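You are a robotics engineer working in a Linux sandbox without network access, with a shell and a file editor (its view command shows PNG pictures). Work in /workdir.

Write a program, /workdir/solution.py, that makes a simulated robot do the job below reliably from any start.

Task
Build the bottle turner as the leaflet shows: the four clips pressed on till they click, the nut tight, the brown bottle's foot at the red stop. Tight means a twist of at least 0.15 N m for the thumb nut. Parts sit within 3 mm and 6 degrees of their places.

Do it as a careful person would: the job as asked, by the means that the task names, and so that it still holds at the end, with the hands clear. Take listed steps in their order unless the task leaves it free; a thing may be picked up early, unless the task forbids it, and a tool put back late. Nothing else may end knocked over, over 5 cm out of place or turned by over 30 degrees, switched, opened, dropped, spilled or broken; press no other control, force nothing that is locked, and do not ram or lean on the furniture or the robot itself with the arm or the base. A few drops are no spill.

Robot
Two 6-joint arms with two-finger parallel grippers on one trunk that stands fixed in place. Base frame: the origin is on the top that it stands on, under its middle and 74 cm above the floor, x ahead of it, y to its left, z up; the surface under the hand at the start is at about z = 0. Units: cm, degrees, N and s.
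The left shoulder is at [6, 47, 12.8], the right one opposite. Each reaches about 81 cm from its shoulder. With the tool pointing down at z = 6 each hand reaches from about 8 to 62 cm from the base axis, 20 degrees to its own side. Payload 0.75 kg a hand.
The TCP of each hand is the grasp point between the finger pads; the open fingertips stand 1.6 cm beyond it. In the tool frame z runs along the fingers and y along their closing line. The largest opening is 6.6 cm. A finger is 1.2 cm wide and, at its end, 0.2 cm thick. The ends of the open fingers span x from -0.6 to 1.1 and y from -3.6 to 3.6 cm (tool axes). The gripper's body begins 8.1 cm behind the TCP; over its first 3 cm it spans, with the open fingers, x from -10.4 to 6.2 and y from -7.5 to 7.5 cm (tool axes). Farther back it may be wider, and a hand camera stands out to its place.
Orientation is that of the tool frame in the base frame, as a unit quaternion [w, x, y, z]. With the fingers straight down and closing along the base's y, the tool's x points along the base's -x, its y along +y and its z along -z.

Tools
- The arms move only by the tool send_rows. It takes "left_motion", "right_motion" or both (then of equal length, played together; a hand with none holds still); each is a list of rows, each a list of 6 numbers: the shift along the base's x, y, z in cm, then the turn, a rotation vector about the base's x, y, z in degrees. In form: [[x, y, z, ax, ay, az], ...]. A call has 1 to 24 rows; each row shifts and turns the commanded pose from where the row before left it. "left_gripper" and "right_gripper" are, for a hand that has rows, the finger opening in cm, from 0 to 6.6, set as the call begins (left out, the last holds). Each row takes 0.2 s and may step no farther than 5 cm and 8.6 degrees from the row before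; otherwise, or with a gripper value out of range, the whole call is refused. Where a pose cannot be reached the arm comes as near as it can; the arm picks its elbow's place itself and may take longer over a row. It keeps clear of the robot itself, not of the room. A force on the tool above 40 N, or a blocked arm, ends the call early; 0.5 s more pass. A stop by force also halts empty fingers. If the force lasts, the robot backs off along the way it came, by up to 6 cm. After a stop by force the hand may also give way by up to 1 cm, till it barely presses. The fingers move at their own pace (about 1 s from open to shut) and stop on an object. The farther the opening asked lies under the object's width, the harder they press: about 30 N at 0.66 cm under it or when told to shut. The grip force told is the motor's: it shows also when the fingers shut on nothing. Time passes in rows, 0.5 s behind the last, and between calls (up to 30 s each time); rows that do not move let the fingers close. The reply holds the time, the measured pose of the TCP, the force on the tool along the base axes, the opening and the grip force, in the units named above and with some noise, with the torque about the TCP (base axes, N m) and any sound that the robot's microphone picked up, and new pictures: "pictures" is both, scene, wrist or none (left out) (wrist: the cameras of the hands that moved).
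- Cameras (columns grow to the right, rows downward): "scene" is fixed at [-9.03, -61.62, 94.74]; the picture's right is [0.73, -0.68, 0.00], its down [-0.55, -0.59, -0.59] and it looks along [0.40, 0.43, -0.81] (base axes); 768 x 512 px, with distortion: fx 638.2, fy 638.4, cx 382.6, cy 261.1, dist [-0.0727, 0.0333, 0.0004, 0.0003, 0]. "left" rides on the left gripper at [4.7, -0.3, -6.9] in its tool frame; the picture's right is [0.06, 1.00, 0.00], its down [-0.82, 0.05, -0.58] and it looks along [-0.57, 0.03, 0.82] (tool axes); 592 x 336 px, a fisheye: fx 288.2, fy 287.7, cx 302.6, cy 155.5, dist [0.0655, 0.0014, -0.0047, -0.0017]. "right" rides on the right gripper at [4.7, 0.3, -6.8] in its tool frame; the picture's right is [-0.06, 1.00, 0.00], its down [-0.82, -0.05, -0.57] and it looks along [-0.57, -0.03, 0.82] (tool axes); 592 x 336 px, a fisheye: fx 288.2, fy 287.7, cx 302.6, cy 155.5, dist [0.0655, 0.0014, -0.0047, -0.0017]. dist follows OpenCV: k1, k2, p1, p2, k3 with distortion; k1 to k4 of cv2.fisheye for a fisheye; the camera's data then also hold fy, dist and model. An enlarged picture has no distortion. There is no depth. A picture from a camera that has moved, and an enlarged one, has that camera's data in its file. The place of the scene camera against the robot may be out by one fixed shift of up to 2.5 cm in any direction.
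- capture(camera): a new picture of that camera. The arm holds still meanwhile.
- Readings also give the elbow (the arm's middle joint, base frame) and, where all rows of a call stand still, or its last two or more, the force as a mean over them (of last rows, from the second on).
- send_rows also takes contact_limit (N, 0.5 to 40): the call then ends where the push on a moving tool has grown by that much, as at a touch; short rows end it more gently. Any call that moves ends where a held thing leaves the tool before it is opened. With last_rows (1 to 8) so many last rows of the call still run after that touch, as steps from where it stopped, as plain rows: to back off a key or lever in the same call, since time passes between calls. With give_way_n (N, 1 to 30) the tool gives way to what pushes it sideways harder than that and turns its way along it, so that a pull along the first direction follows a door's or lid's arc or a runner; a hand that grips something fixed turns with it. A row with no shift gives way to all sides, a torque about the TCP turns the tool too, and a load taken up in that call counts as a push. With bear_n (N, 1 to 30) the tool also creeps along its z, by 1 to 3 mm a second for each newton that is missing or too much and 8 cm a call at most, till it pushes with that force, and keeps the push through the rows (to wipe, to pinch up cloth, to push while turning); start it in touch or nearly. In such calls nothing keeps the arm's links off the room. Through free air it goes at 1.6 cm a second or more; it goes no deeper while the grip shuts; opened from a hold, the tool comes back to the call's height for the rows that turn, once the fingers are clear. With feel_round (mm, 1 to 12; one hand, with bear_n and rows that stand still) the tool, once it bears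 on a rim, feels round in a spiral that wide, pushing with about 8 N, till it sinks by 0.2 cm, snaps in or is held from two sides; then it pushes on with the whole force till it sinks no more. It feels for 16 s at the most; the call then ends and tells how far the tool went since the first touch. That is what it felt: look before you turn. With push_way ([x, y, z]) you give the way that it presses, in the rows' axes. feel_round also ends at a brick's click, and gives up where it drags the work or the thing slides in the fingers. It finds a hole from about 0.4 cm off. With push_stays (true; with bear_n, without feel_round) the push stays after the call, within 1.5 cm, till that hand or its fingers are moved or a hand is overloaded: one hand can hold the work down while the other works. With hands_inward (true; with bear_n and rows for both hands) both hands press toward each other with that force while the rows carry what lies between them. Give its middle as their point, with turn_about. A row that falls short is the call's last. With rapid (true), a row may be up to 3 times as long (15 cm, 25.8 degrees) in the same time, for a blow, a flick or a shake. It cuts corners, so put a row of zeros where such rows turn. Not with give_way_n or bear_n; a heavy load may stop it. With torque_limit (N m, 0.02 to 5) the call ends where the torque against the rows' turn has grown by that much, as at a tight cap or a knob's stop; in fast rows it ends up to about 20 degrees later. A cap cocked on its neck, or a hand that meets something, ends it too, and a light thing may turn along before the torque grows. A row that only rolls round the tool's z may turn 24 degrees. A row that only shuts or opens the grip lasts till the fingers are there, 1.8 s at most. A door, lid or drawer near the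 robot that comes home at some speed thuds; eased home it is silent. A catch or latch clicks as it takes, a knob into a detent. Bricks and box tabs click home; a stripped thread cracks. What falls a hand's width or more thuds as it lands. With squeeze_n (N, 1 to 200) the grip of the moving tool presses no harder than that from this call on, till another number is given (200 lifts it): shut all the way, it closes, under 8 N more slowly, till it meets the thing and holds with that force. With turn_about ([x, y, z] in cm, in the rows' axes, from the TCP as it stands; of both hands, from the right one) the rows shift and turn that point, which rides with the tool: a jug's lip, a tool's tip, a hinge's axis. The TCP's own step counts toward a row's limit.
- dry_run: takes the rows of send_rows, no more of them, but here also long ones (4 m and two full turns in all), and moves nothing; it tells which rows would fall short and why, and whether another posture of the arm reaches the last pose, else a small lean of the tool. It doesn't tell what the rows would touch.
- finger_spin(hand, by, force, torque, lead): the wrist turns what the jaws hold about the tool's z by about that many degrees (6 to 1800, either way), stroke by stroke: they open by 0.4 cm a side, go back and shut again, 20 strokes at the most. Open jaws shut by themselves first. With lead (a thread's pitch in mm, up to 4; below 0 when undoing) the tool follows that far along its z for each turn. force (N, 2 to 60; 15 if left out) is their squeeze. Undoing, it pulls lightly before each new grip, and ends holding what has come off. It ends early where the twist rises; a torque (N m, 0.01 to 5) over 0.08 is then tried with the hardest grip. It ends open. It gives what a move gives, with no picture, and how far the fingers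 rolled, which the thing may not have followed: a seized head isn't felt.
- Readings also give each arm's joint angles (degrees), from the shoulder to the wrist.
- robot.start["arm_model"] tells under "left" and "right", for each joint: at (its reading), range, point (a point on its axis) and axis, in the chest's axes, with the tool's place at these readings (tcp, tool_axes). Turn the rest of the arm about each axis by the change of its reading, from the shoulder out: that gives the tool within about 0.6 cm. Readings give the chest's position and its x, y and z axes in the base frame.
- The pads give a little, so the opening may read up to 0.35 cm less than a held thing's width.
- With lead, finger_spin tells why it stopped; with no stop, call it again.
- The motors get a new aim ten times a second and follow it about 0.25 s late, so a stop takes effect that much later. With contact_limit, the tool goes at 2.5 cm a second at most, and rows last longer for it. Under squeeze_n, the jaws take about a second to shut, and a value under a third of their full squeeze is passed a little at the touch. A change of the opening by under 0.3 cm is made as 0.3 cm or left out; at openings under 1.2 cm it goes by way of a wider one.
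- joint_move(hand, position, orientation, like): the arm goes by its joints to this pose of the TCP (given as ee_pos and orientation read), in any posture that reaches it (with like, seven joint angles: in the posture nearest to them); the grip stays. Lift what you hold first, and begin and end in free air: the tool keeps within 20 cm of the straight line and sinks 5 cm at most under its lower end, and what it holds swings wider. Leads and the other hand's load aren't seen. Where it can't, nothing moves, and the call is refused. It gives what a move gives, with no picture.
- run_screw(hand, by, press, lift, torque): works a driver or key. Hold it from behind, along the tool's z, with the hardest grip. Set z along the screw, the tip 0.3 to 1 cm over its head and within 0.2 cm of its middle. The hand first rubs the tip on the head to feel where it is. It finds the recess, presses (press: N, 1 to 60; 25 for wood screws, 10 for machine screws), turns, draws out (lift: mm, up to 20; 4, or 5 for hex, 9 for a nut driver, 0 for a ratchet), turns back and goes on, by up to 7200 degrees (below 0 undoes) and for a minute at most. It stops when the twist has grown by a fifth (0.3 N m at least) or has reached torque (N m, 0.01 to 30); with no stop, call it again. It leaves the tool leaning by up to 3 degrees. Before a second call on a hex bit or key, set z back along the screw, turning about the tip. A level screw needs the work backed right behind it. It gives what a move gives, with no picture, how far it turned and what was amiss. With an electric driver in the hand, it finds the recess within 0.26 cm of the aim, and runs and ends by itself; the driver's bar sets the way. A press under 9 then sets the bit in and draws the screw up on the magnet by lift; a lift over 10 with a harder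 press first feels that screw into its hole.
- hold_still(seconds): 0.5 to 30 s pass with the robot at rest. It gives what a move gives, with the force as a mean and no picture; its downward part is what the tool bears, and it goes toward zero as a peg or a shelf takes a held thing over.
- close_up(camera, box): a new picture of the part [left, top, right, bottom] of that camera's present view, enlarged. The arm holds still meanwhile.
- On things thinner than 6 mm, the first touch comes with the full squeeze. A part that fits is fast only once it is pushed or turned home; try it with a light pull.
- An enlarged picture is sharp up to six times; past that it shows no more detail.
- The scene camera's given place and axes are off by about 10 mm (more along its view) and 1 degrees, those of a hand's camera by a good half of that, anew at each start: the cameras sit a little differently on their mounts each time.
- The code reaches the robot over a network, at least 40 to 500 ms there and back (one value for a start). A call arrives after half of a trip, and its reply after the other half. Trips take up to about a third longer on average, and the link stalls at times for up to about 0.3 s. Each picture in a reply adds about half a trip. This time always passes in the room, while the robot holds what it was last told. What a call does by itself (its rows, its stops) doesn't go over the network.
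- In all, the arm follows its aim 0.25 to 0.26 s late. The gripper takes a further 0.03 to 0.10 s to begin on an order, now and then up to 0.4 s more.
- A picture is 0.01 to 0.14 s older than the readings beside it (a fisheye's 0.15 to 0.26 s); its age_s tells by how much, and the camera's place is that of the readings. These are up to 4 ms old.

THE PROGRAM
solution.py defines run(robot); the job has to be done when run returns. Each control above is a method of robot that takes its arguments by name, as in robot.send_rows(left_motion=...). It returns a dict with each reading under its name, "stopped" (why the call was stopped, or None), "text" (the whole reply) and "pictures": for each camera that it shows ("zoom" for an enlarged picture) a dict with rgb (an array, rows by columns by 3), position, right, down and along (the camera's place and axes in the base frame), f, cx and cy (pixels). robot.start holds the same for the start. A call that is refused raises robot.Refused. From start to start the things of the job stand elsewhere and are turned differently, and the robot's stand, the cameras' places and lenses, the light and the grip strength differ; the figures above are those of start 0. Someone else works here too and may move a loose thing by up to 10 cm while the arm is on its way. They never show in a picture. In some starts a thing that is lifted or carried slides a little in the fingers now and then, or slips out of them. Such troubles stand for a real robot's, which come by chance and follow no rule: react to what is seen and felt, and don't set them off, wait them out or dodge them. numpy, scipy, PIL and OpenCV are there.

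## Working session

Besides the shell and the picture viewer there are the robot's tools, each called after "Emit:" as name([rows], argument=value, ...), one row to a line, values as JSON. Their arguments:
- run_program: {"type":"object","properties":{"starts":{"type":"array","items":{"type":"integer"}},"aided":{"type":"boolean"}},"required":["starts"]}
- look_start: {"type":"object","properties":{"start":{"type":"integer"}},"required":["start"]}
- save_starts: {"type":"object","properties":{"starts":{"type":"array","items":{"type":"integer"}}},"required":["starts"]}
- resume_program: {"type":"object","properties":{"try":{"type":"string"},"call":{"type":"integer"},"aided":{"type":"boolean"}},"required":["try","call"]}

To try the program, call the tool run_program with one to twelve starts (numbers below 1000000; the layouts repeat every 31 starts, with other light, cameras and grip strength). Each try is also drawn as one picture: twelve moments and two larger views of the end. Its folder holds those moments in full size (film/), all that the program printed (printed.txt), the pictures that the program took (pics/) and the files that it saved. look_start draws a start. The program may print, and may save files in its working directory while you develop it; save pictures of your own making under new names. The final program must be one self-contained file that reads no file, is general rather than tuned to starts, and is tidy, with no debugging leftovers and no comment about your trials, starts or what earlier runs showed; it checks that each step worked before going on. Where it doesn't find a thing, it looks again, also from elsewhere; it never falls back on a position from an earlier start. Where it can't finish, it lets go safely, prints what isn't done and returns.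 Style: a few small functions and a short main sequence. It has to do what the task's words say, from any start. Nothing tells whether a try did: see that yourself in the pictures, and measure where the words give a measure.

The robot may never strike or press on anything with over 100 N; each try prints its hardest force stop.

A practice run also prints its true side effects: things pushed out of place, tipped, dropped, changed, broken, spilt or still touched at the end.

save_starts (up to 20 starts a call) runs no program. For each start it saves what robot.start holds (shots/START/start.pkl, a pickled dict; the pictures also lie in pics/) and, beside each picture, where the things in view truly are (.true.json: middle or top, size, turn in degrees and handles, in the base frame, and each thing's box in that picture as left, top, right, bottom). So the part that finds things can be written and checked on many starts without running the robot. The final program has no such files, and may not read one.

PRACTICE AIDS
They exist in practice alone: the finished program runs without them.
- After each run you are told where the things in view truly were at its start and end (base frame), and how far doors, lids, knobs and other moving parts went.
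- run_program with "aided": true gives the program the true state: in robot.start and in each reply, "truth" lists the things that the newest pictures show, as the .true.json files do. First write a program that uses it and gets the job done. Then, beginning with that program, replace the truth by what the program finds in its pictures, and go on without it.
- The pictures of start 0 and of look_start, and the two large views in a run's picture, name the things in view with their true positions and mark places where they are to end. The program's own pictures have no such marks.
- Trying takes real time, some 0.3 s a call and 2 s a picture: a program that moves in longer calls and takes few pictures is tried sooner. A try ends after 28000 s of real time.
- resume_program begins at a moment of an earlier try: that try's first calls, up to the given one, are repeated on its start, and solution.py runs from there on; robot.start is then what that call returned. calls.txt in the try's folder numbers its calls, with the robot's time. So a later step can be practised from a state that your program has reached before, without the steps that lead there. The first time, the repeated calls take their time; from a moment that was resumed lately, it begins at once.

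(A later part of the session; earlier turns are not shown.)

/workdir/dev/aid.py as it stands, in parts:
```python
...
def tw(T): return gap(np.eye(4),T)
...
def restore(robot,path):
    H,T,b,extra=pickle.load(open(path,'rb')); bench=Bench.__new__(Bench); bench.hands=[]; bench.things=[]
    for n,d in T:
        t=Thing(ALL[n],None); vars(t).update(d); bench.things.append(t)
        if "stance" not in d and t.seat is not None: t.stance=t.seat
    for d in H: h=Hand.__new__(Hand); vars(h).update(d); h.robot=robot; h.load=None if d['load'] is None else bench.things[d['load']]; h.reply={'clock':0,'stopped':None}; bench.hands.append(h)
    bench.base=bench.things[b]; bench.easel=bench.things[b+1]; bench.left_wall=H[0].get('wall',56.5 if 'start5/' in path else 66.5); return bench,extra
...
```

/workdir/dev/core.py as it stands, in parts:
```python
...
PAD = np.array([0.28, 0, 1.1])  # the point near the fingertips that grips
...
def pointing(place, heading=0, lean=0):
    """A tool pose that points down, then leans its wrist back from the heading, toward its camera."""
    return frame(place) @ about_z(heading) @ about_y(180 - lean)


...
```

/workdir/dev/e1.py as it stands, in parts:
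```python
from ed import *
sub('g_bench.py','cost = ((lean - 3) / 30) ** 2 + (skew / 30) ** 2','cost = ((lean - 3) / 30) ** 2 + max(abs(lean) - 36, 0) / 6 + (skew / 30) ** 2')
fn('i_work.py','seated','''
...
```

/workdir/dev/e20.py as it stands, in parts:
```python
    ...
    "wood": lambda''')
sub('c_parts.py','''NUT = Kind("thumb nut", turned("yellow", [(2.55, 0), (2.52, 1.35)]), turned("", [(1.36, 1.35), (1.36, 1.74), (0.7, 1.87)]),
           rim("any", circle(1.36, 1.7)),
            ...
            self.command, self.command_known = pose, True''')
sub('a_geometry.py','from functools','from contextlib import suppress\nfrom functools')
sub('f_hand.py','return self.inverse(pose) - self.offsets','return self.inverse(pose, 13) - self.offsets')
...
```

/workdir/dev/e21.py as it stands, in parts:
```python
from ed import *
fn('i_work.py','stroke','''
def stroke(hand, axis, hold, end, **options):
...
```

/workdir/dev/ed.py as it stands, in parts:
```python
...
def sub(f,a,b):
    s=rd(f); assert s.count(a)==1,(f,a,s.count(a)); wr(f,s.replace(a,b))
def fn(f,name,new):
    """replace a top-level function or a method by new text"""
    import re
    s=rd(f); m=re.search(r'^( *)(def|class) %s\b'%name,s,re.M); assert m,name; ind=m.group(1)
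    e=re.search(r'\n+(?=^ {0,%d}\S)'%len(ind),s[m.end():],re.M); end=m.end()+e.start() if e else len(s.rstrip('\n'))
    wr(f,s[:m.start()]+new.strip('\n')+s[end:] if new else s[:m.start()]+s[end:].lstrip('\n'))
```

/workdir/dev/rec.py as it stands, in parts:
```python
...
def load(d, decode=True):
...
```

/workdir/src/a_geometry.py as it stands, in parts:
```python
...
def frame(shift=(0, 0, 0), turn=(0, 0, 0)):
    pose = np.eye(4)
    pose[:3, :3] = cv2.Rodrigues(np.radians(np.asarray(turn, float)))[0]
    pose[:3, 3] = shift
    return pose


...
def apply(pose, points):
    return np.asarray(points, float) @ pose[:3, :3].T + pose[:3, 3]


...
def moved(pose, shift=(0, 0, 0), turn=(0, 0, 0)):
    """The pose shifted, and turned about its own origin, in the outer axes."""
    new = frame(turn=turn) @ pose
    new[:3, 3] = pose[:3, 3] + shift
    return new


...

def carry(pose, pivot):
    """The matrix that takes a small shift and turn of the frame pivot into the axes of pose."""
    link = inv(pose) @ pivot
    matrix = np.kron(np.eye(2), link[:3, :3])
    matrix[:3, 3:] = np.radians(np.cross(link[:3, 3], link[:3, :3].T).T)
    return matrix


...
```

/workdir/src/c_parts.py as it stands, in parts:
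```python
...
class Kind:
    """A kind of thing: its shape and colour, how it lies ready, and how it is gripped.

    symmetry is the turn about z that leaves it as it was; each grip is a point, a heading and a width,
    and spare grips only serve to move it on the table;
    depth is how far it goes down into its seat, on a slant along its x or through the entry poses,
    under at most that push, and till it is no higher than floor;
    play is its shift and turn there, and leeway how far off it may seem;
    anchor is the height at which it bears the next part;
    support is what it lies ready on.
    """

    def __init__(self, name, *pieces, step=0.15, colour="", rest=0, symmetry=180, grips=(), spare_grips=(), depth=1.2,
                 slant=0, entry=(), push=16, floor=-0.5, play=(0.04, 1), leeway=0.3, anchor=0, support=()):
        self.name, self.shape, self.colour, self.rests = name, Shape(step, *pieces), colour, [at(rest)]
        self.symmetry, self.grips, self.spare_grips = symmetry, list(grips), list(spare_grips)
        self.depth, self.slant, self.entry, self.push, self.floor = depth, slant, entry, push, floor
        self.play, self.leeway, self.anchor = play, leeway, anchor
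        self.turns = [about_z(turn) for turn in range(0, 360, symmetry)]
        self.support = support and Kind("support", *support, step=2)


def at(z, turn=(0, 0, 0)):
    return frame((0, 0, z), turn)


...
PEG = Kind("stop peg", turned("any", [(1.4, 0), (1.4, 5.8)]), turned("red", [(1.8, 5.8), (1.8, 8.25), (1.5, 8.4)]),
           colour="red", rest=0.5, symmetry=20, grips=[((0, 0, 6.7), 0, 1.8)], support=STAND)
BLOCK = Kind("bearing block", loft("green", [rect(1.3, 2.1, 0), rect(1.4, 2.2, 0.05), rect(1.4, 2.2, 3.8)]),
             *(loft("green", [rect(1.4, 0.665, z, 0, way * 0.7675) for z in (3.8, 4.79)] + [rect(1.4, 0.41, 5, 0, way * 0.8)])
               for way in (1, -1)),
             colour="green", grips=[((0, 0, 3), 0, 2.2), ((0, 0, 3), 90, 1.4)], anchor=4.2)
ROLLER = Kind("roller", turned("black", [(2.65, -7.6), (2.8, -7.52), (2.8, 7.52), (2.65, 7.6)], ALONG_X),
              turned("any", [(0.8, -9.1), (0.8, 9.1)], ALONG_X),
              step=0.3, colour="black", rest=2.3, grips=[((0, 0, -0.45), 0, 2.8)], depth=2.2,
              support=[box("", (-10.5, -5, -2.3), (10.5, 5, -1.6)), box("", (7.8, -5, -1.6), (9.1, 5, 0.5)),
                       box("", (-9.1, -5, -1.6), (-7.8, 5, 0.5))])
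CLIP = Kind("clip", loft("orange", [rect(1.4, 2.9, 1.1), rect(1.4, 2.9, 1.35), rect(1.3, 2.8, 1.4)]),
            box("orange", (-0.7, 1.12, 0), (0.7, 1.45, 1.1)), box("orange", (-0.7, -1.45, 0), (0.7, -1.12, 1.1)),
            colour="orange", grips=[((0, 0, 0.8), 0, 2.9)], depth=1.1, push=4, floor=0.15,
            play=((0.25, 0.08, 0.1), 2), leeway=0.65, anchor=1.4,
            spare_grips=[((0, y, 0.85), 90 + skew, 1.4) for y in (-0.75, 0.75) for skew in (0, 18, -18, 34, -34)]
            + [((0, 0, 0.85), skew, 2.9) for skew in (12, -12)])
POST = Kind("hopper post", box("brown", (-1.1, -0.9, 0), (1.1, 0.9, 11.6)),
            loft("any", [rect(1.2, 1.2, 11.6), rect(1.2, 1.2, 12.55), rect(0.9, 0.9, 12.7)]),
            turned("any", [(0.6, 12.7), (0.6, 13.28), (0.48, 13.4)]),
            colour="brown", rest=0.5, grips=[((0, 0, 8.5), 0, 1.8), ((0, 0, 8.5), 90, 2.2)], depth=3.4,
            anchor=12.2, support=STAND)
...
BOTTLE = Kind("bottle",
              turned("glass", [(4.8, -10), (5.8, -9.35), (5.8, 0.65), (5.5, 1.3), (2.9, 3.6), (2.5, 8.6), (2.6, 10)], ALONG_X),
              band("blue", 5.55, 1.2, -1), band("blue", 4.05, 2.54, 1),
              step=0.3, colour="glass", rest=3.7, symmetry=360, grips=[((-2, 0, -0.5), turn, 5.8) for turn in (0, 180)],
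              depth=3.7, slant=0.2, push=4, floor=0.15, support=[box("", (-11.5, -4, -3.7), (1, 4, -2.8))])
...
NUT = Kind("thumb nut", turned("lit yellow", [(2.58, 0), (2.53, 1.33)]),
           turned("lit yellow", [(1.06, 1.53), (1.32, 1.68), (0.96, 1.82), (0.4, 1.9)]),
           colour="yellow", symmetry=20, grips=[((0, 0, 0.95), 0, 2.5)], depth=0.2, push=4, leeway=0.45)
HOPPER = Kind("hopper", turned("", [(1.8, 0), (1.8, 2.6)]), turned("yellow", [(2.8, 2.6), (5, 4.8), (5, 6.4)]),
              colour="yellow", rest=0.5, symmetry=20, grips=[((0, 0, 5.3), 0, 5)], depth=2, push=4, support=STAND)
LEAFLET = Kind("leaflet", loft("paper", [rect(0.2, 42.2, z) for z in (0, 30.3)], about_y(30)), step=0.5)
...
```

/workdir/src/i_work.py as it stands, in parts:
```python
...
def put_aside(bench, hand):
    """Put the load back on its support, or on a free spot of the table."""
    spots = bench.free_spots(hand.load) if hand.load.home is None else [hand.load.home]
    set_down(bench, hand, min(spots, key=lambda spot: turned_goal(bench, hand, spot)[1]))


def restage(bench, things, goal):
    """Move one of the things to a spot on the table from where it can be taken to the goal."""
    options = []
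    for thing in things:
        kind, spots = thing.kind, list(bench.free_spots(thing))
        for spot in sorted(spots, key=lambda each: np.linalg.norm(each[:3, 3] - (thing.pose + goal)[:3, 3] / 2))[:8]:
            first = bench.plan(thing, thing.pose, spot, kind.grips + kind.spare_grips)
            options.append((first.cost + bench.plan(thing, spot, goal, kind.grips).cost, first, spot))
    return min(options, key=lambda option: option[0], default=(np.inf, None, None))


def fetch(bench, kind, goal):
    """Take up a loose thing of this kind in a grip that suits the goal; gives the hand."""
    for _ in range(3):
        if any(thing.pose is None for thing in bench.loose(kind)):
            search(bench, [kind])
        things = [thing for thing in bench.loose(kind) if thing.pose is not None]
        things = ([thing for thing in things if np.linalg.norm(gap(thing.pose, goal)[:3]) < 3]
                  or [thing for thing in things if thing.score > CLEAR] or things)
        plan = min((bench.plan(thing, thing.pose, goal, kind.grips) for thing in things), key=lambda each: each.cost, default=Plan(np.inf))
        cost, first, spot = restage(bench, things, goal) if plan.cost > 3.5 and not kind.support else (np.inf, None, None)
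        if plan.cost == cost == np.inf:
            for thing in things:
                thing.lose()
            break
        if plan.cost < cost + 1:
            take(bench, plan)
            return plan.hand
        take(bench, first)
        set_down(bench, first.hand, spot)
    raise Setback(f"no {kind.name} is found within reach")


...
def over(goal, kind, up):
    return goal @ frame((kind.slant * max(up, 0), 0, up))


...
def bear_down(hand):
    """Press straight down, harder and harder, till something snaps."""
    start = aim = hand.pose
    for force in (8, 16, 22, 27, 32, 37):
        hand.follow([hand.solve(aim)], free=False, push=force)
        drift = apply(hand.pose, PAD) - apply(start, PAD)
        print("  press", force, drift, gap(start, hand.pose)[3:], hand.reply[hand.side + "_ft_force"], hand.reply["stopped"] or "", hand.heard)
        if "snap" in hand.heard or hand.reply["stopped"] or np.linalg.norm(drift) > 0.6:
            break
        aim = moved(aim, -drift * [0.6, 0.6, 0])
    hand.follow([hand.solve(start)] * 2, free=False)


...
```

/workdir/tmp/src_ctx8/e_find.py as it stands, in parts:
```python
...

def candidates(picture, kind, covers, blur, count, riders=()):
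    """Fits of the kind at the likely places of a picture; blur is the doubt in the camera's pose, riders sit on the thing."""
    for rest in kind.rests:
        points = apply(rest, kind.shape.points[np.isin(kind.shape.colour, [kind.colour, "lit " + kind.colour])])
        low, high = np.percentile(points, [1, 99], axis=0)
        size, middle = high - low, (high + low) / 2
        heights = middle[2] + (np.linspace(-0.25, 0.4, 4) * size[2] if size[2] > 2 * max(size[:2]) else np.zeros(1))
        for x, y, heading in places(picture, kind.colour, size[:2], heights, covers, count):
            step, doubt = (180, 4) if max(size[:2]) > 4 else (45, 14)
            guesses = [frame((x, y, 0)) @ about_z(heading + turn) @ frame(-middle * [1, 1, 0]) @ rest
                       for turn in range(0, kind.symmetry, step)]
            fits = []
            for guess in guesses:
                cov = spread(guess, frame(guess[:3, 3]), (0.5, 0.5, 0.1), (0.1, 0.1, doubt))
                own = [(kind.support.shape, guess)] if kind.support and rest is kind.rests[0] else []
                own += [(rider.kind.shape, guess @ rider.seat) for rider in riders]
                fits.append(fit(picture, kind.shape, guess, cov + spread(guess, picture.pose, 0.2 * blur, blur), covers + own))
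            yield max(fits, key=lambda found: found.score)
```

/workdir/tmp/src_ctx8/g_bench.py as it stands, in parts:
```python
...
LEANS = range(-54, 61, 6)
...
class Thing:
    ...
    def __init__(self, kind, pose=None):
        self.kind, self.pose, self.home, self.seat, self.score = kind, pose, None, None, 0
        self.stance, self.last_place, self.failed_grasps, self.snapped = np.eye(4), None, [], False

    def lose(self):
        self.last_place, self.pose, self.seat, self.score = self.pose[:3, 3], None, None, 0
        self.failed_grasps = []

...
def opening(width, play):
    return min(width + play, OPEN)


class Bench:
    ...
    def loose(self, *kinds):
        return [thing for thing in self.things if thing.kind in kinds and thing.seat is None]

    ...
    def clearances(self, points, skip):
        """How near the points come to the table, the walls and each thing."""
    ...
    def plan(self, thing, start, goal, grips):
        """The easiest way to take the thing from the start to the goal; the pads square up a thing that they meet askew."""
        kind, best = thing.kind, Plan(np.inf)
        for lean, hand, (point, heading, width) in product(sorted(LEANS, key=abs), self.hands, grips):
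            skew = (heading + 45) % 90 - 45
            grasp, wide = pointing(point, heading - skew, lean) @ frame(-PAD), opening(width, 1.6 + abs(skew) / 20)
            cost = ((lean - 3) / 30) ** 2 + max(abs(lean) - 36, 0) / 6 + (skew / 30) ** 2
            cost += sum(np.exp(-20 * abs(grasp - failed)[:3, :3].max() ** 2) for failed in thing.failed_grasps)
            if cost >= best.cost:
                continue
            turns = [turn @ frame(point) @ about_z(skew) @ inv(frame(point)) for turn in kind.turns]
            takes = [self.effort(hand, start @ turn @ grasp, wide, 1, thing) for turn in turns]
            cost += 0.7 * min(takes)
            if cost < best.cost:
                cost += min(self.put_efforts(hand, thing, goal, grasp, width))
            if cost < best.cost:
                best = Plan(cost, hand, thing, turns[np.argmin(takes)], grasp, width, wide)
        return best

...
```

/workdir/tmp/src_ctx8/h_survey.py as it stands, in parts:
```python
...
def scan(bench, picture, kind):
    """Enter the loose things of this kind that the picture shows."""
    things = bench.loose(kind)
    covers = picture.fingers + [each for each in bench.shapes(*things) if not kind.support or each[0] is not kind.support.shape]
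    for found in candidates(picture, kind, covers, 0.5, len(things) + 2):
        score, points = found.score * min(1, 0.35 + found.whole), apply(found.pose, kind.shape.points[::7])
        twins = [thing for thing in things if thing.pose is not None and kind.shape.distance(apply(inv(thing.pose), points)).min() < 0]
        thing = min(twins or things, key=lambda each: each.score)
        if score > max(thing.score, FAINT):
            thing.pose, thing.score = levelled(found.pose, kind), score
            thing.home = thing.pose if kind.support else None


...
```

```bash
cd /workdir/dev; cat > e22.py <<'E'
from ed import *
sub('i_work.py','(8, 16, 22, 27, 32, 37)','(8, 16, 22, 27, 32, 37, 42)')
sub('c_parts.py','''    symmetry is the turn about z''','''    rest is its height when it lies ready, and tumbles are the poses that it may come to after a fall;
    symmetry is the turn about z''')
sub('c_parts.py','rest=0, symmetry=180, grips=(), spare_grips=(), depth=1.2,\n                 slant=0,','rest=0, tumbles=(), symmetry=180, grips=(), spare_grips=(),\n                 depth=1.2, slant=0,')
sub('c_parts.py','colour, [at(rest)]','colour, [at(rest), *tumbles]')
sub('c_parts.py','colour="red", rest=0.5,','colour="red", rest=0.5, tumbles=[at(0.7, (0, 88, 0))],')
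sub('c_parts.py','''colour="green", grips=''','''colour="green", tumbles=[at(0.7, (0, 90, 0)), at(1.1, (90, 0, 0))],
             grips=''')
sub('c_parts.py','rest=2.3, grips','rest=2.3, tumbles=[at(1.4)], grips')
sub('c_parts.py','colour="orange", grips=','''colour="orange", tumbles=[at(0.7, (0, 90, 0)), at(1.4, (0, 180, 0)), at(1.45, (90, 0, 0))],
            grips=''')
sub('c_parts.py','colour="brown", rest=0.5, grips=','''colour="brown", rest=0.5, tumbles=[at(1.1, (0, 90, 0)), at(0.9, (90, 0, 0))],
            grips=''')
sub('c_parts.py','rest=3.7, symmetry=360, grips=','''rest=3.7, tumbles=[at(2.9)], symmetry=360,
              grips=''')
sub('c_parts.py','colour="yellow", symmetry=20, grips=','''colour="yellow", tumbles=[at(1.28, (0, 90, 0))], symmetry=20,
           grips=''')
sub('c_parts.py','colour="yellow", rest=0.5, symmetry=20, grips=','''colour="yellow", rest=0.5, tumbles=[at(0.85, (0, 72, 0))], symmetry=20,
              grips=''')
sub('a_geometry.py','''def carry(''','''def is_upright(pose):
    return pose[2, 2] > 0.7


def carry(''')
# finder
sub('e_find.py','def candidates(picture, kind, covers, blur, count, riders=()):','def candidates(picture, kind, covers, blur, count, riders=(), fallen=False):')
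sub('e_find.py','for rest in kind.rests:','for rest in kind.rests[:None if fallen else 1]:')
sub('e_find.py','range(0, kind.symmetry, step)','range(0, kind.symmetry if is_upright(rest) else 360, step)')
sub('h_survey.py','0.5, len(things) + 2):','0.5, len(things) + 2, fallen=any(thing.slipped for thing in things)):')
sub('h_survey.py','''            thing.home = thing.pose if kind.support else None''','''            if kind.support and np.allclose(thing.pose[2], kind.rests[0][2]):
                thing.home = thing.pose''')
sub('g_bench.py','''        self.stance, self.last_place, self.failed_grasps, self.snapped = np.eye(4), None, [], False

    def lose(self):
        self.last_place, self.pose, self.seat, self.score = self.pose[:3, 3], None, None, 0
        self.failed_grasps = []''','''        self.stance, self.last_place, self.failed_grasps, self.snapped = np.eye(4), None, [], False

    def lose(self):
        self.last_place, self.pose, self.seat, self.score = self.pose[:3, 3], None, None, 0
        self.failed_grasps = []''')
sub('h_survey.py','fallen=any(thing.slipped for thing in things)','fallen=any(thing.last_place is not None for thing in things)')
# planner
sub('g_bench.py','''        for lean, hand, (point, heading, width) in product(sorted(LEANS, key=abs), self.hands, grips):
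            skew = (heading + 45) % 90 - 45
            grasp, wide = pointing(point, heading - skew, lean) @ frame(-PAD), opening(width, 1.6 + abs(skew) / 20)''',
'''        pad, sides = PAD + [0, 0, 0 if is_upright(start) else 0.3], (0,) if is_upright(goal) else (90, -90)
        for lean, side, hand, (point, heading, width) in product(sorted(LEANS, key=abs), sides, self.hands, grips):
            skew = (heading + 45) % 90 - 45
            grasp, wide = pointing(point, heading - skew, lean + side) @ frame(-pad), opening(width, 1.6 + abs(skew) / 20)''')
fn('g_bench.py','free_spots','''
    def free_spots(self, thing, rest):
        """Poses on the table, with room round them, in which the thing rests like that."""
        points = thing.kind.shape.points[::9]
        for x, y, heading in product((16, 24, 32, 40), range(-36, 37, 9), range(0, thing.kind.symmetry if is_upright(rest) else 360, 90)):
            pose = frame((x, y, 0), (0, 0, heading)) @ rest
            if self.clearances(apply(pose, points), thing)[1:].min() > 3.9:
                yield pose
''')
sub('i_work.py','spots = bench.free_spots(hand.load) if','spots = bench.free_spots(hand.load, hand.load.kind.rests[0]) if')
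fn('i_work.py','restage','''
def restage(bench, things, goal):
    """The best way to move one of the things to a spot on the table from where it can be taken to the goal."""
    options = []
    for thing in things:
        kind, middle = thing.kind, (thing.pose + goal)[:3, 3] / 2
        for rest in kind.rests[1 if kind.support else 0:None if thing.last_place is not None else 1]:
            for spot in sorted(bench.free_spots(thing, rest), key=lambda each: np.linalg.norm(each[:3, 3] - middle))[:8]:
                first = bench.plan(thing, thing.pose, spot, kind.grips + kind.spare_grips)
                options.append((first.cost + bench.plan(thing, spot, goal, kind.grips).cost, first, spot))
    return min(options, key=lambda option: option[0], default=(np.inf, None, None))
''')
sub('i_work.py','if plan.cost > 3.5 and not kind.support else','if plan.cost > 3.5 else')
sub('i_work.py','return goal @ frame((kind.slant * max(up, 0), 0, up))','return moved(goal, goal[:3, 0] * kind.slant * max(up, 0) + [0, 0, up])')
E
python3 e22.py; cd ..; python3 build.py; cd dev; cat > p6.py <<'E'
"""planner on tumbled things"""
from aid import *
import time
SE={BLOCK:(2,frame((3.4,.6,1.2))),PEG:(6,frame((-11,-2,1.2))),ROLLER:(7,frame((-5,.6,5.4))),CLIP:(9,frame((-13.4,-4.6,5.4))),POST:(18,frame((7.8,5.5,1.2))),BOTTLE:(19,frame((-.2,-2,8.8))),NUT:(21,frame((7.8,5.5,14.55))),HOPPER:(22,frame((7.8,-2,11.4)))}
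rng=np.random.default_rng(0)
for kind,(k,seat) in SE.items():
  if len(sys.argv)>1 and not any(a in kind.name for a in sys.argv[1:]): continue
  for rest in kind.rests[1:]:
    out=[];t0=time.time()
    for run in ('038_start62','038_start70','038_start72','038_start74','038_start82','038_start86'):
        sv=[l.split() for l in open('../runs/%s/out.txt'%run) if 'SAVED' in l]; n=[s[2] for s in sv if int(s[3])==k][0]
        bench,_=restore(None,'../runs/%s/state_%s.pkl'%(run,n)); th=bench.loose(kind)[rng.integers(len(bench.loose(kind)))]; p0=th.pose[:3,3].copy(); th.lose()
        for _ in range(300):
            pose=frame([*(p0[:2]+rng.normal(size=2)*(2+_/30)),0],(0,0,rng.uniform(0,360)))@rest
            if bench.clearances(apply(pose,kind.shape.points[::5]),th)[1:].min()>.5: break
        th.pose=pose; goal=bench.base.pose@seat; p=bench.plan(th,pose,goal,kind.grips); c,first,spot=restage(bench,[th],goal) if p.cost>3.5 else (np.inf,None,None)
        out.append('%.0f/%.0f%s'%(p.cost,c,'' if c==np.inf else 'u' if is_upright(spot) else 'l'))
    print(kind.name,tw(rest)[2:],' '.join(out),'%.0f s each'%((time.time()-t0)/6),flush=True)
E
timeout 560 python3 p6.py
```

```text
bearing block [ 0.7  0.  90.   0. ] inf/5l inf/5l inf/inf inf/3l 5/5l inf/7l 11 s each
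bearing block [ 1.1 90.   0.   0. ] 3/inf 9/3l inf/3l inf/2l 9/3l 3/inf 7 s each
stop peg [ 0.7  0.  88.   0. ] 6/3l 3/inf 5/3l inf/3l inf/4l 6/3l 11 s each
roller [1.4 0.  0.  0. ] 1/inf 0/inf 0/inf 1/inf 0/inf 0/inf 0 s each
clip [ 0.7  0.  90.   0. ] inf/4l 4/5l 8/5l 7/5l 7/4l inf/5l 60 s each
```

```bash
cd /workdir; ls src dev; wc -l src/*.py
```

```text
dev:
__pycache__
aid.py
arm.py
bp.py
col.py
core.py
d1.py
d2.py
d3.py
d4.py
d5.py
d6.py
drive.py
e1.py
e20.py
e21.py
e22.py
ed.py
f1.py
g.py
g1.py
h1.py
j1.py
j2.py
jumps.py
k1.py
k2.py
k3.py
k4.py
k5.py
k6.py
kin.py
l1.py
m_base.py
m_bottle.py
m_finger.py
m_finger2.py
m_nut.py
m_parts.py
m_parts2.py
n1.py
n2.py
n3.py
n4.py
n5.py
n6.py
n7.py
n8.py
o1.py
o2.py
o3.py
ov.py
p1.py
p2.py
p3.py
p4.py
p5.py
p6.py
pics.py
q1.py
rec.py
refit.py
replay.py
s.sh
shapes.py
show.py
slides.py
t1.py
tools.py
tr.py
vis.py
w1.py
w2.py
w3.py

src:
a_geometry.py
b_vision.py
c_parts.py
d_arm.py
e_find.py
f_hand.py
g_bench.py
h_survey.py
i_work.py
j_main.py
  172 src/a_geometry.py
  202 src/b_vision.py
  103 src/c_parts.py
  134 src/d_arm.py
   33 src/e_find.py
  121 src/f_hand.py
  140 src/g_bench.py
  157 src/h_survey.py
  352 src/i_work.py
   60 src/j_main.py
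 1474 total
```

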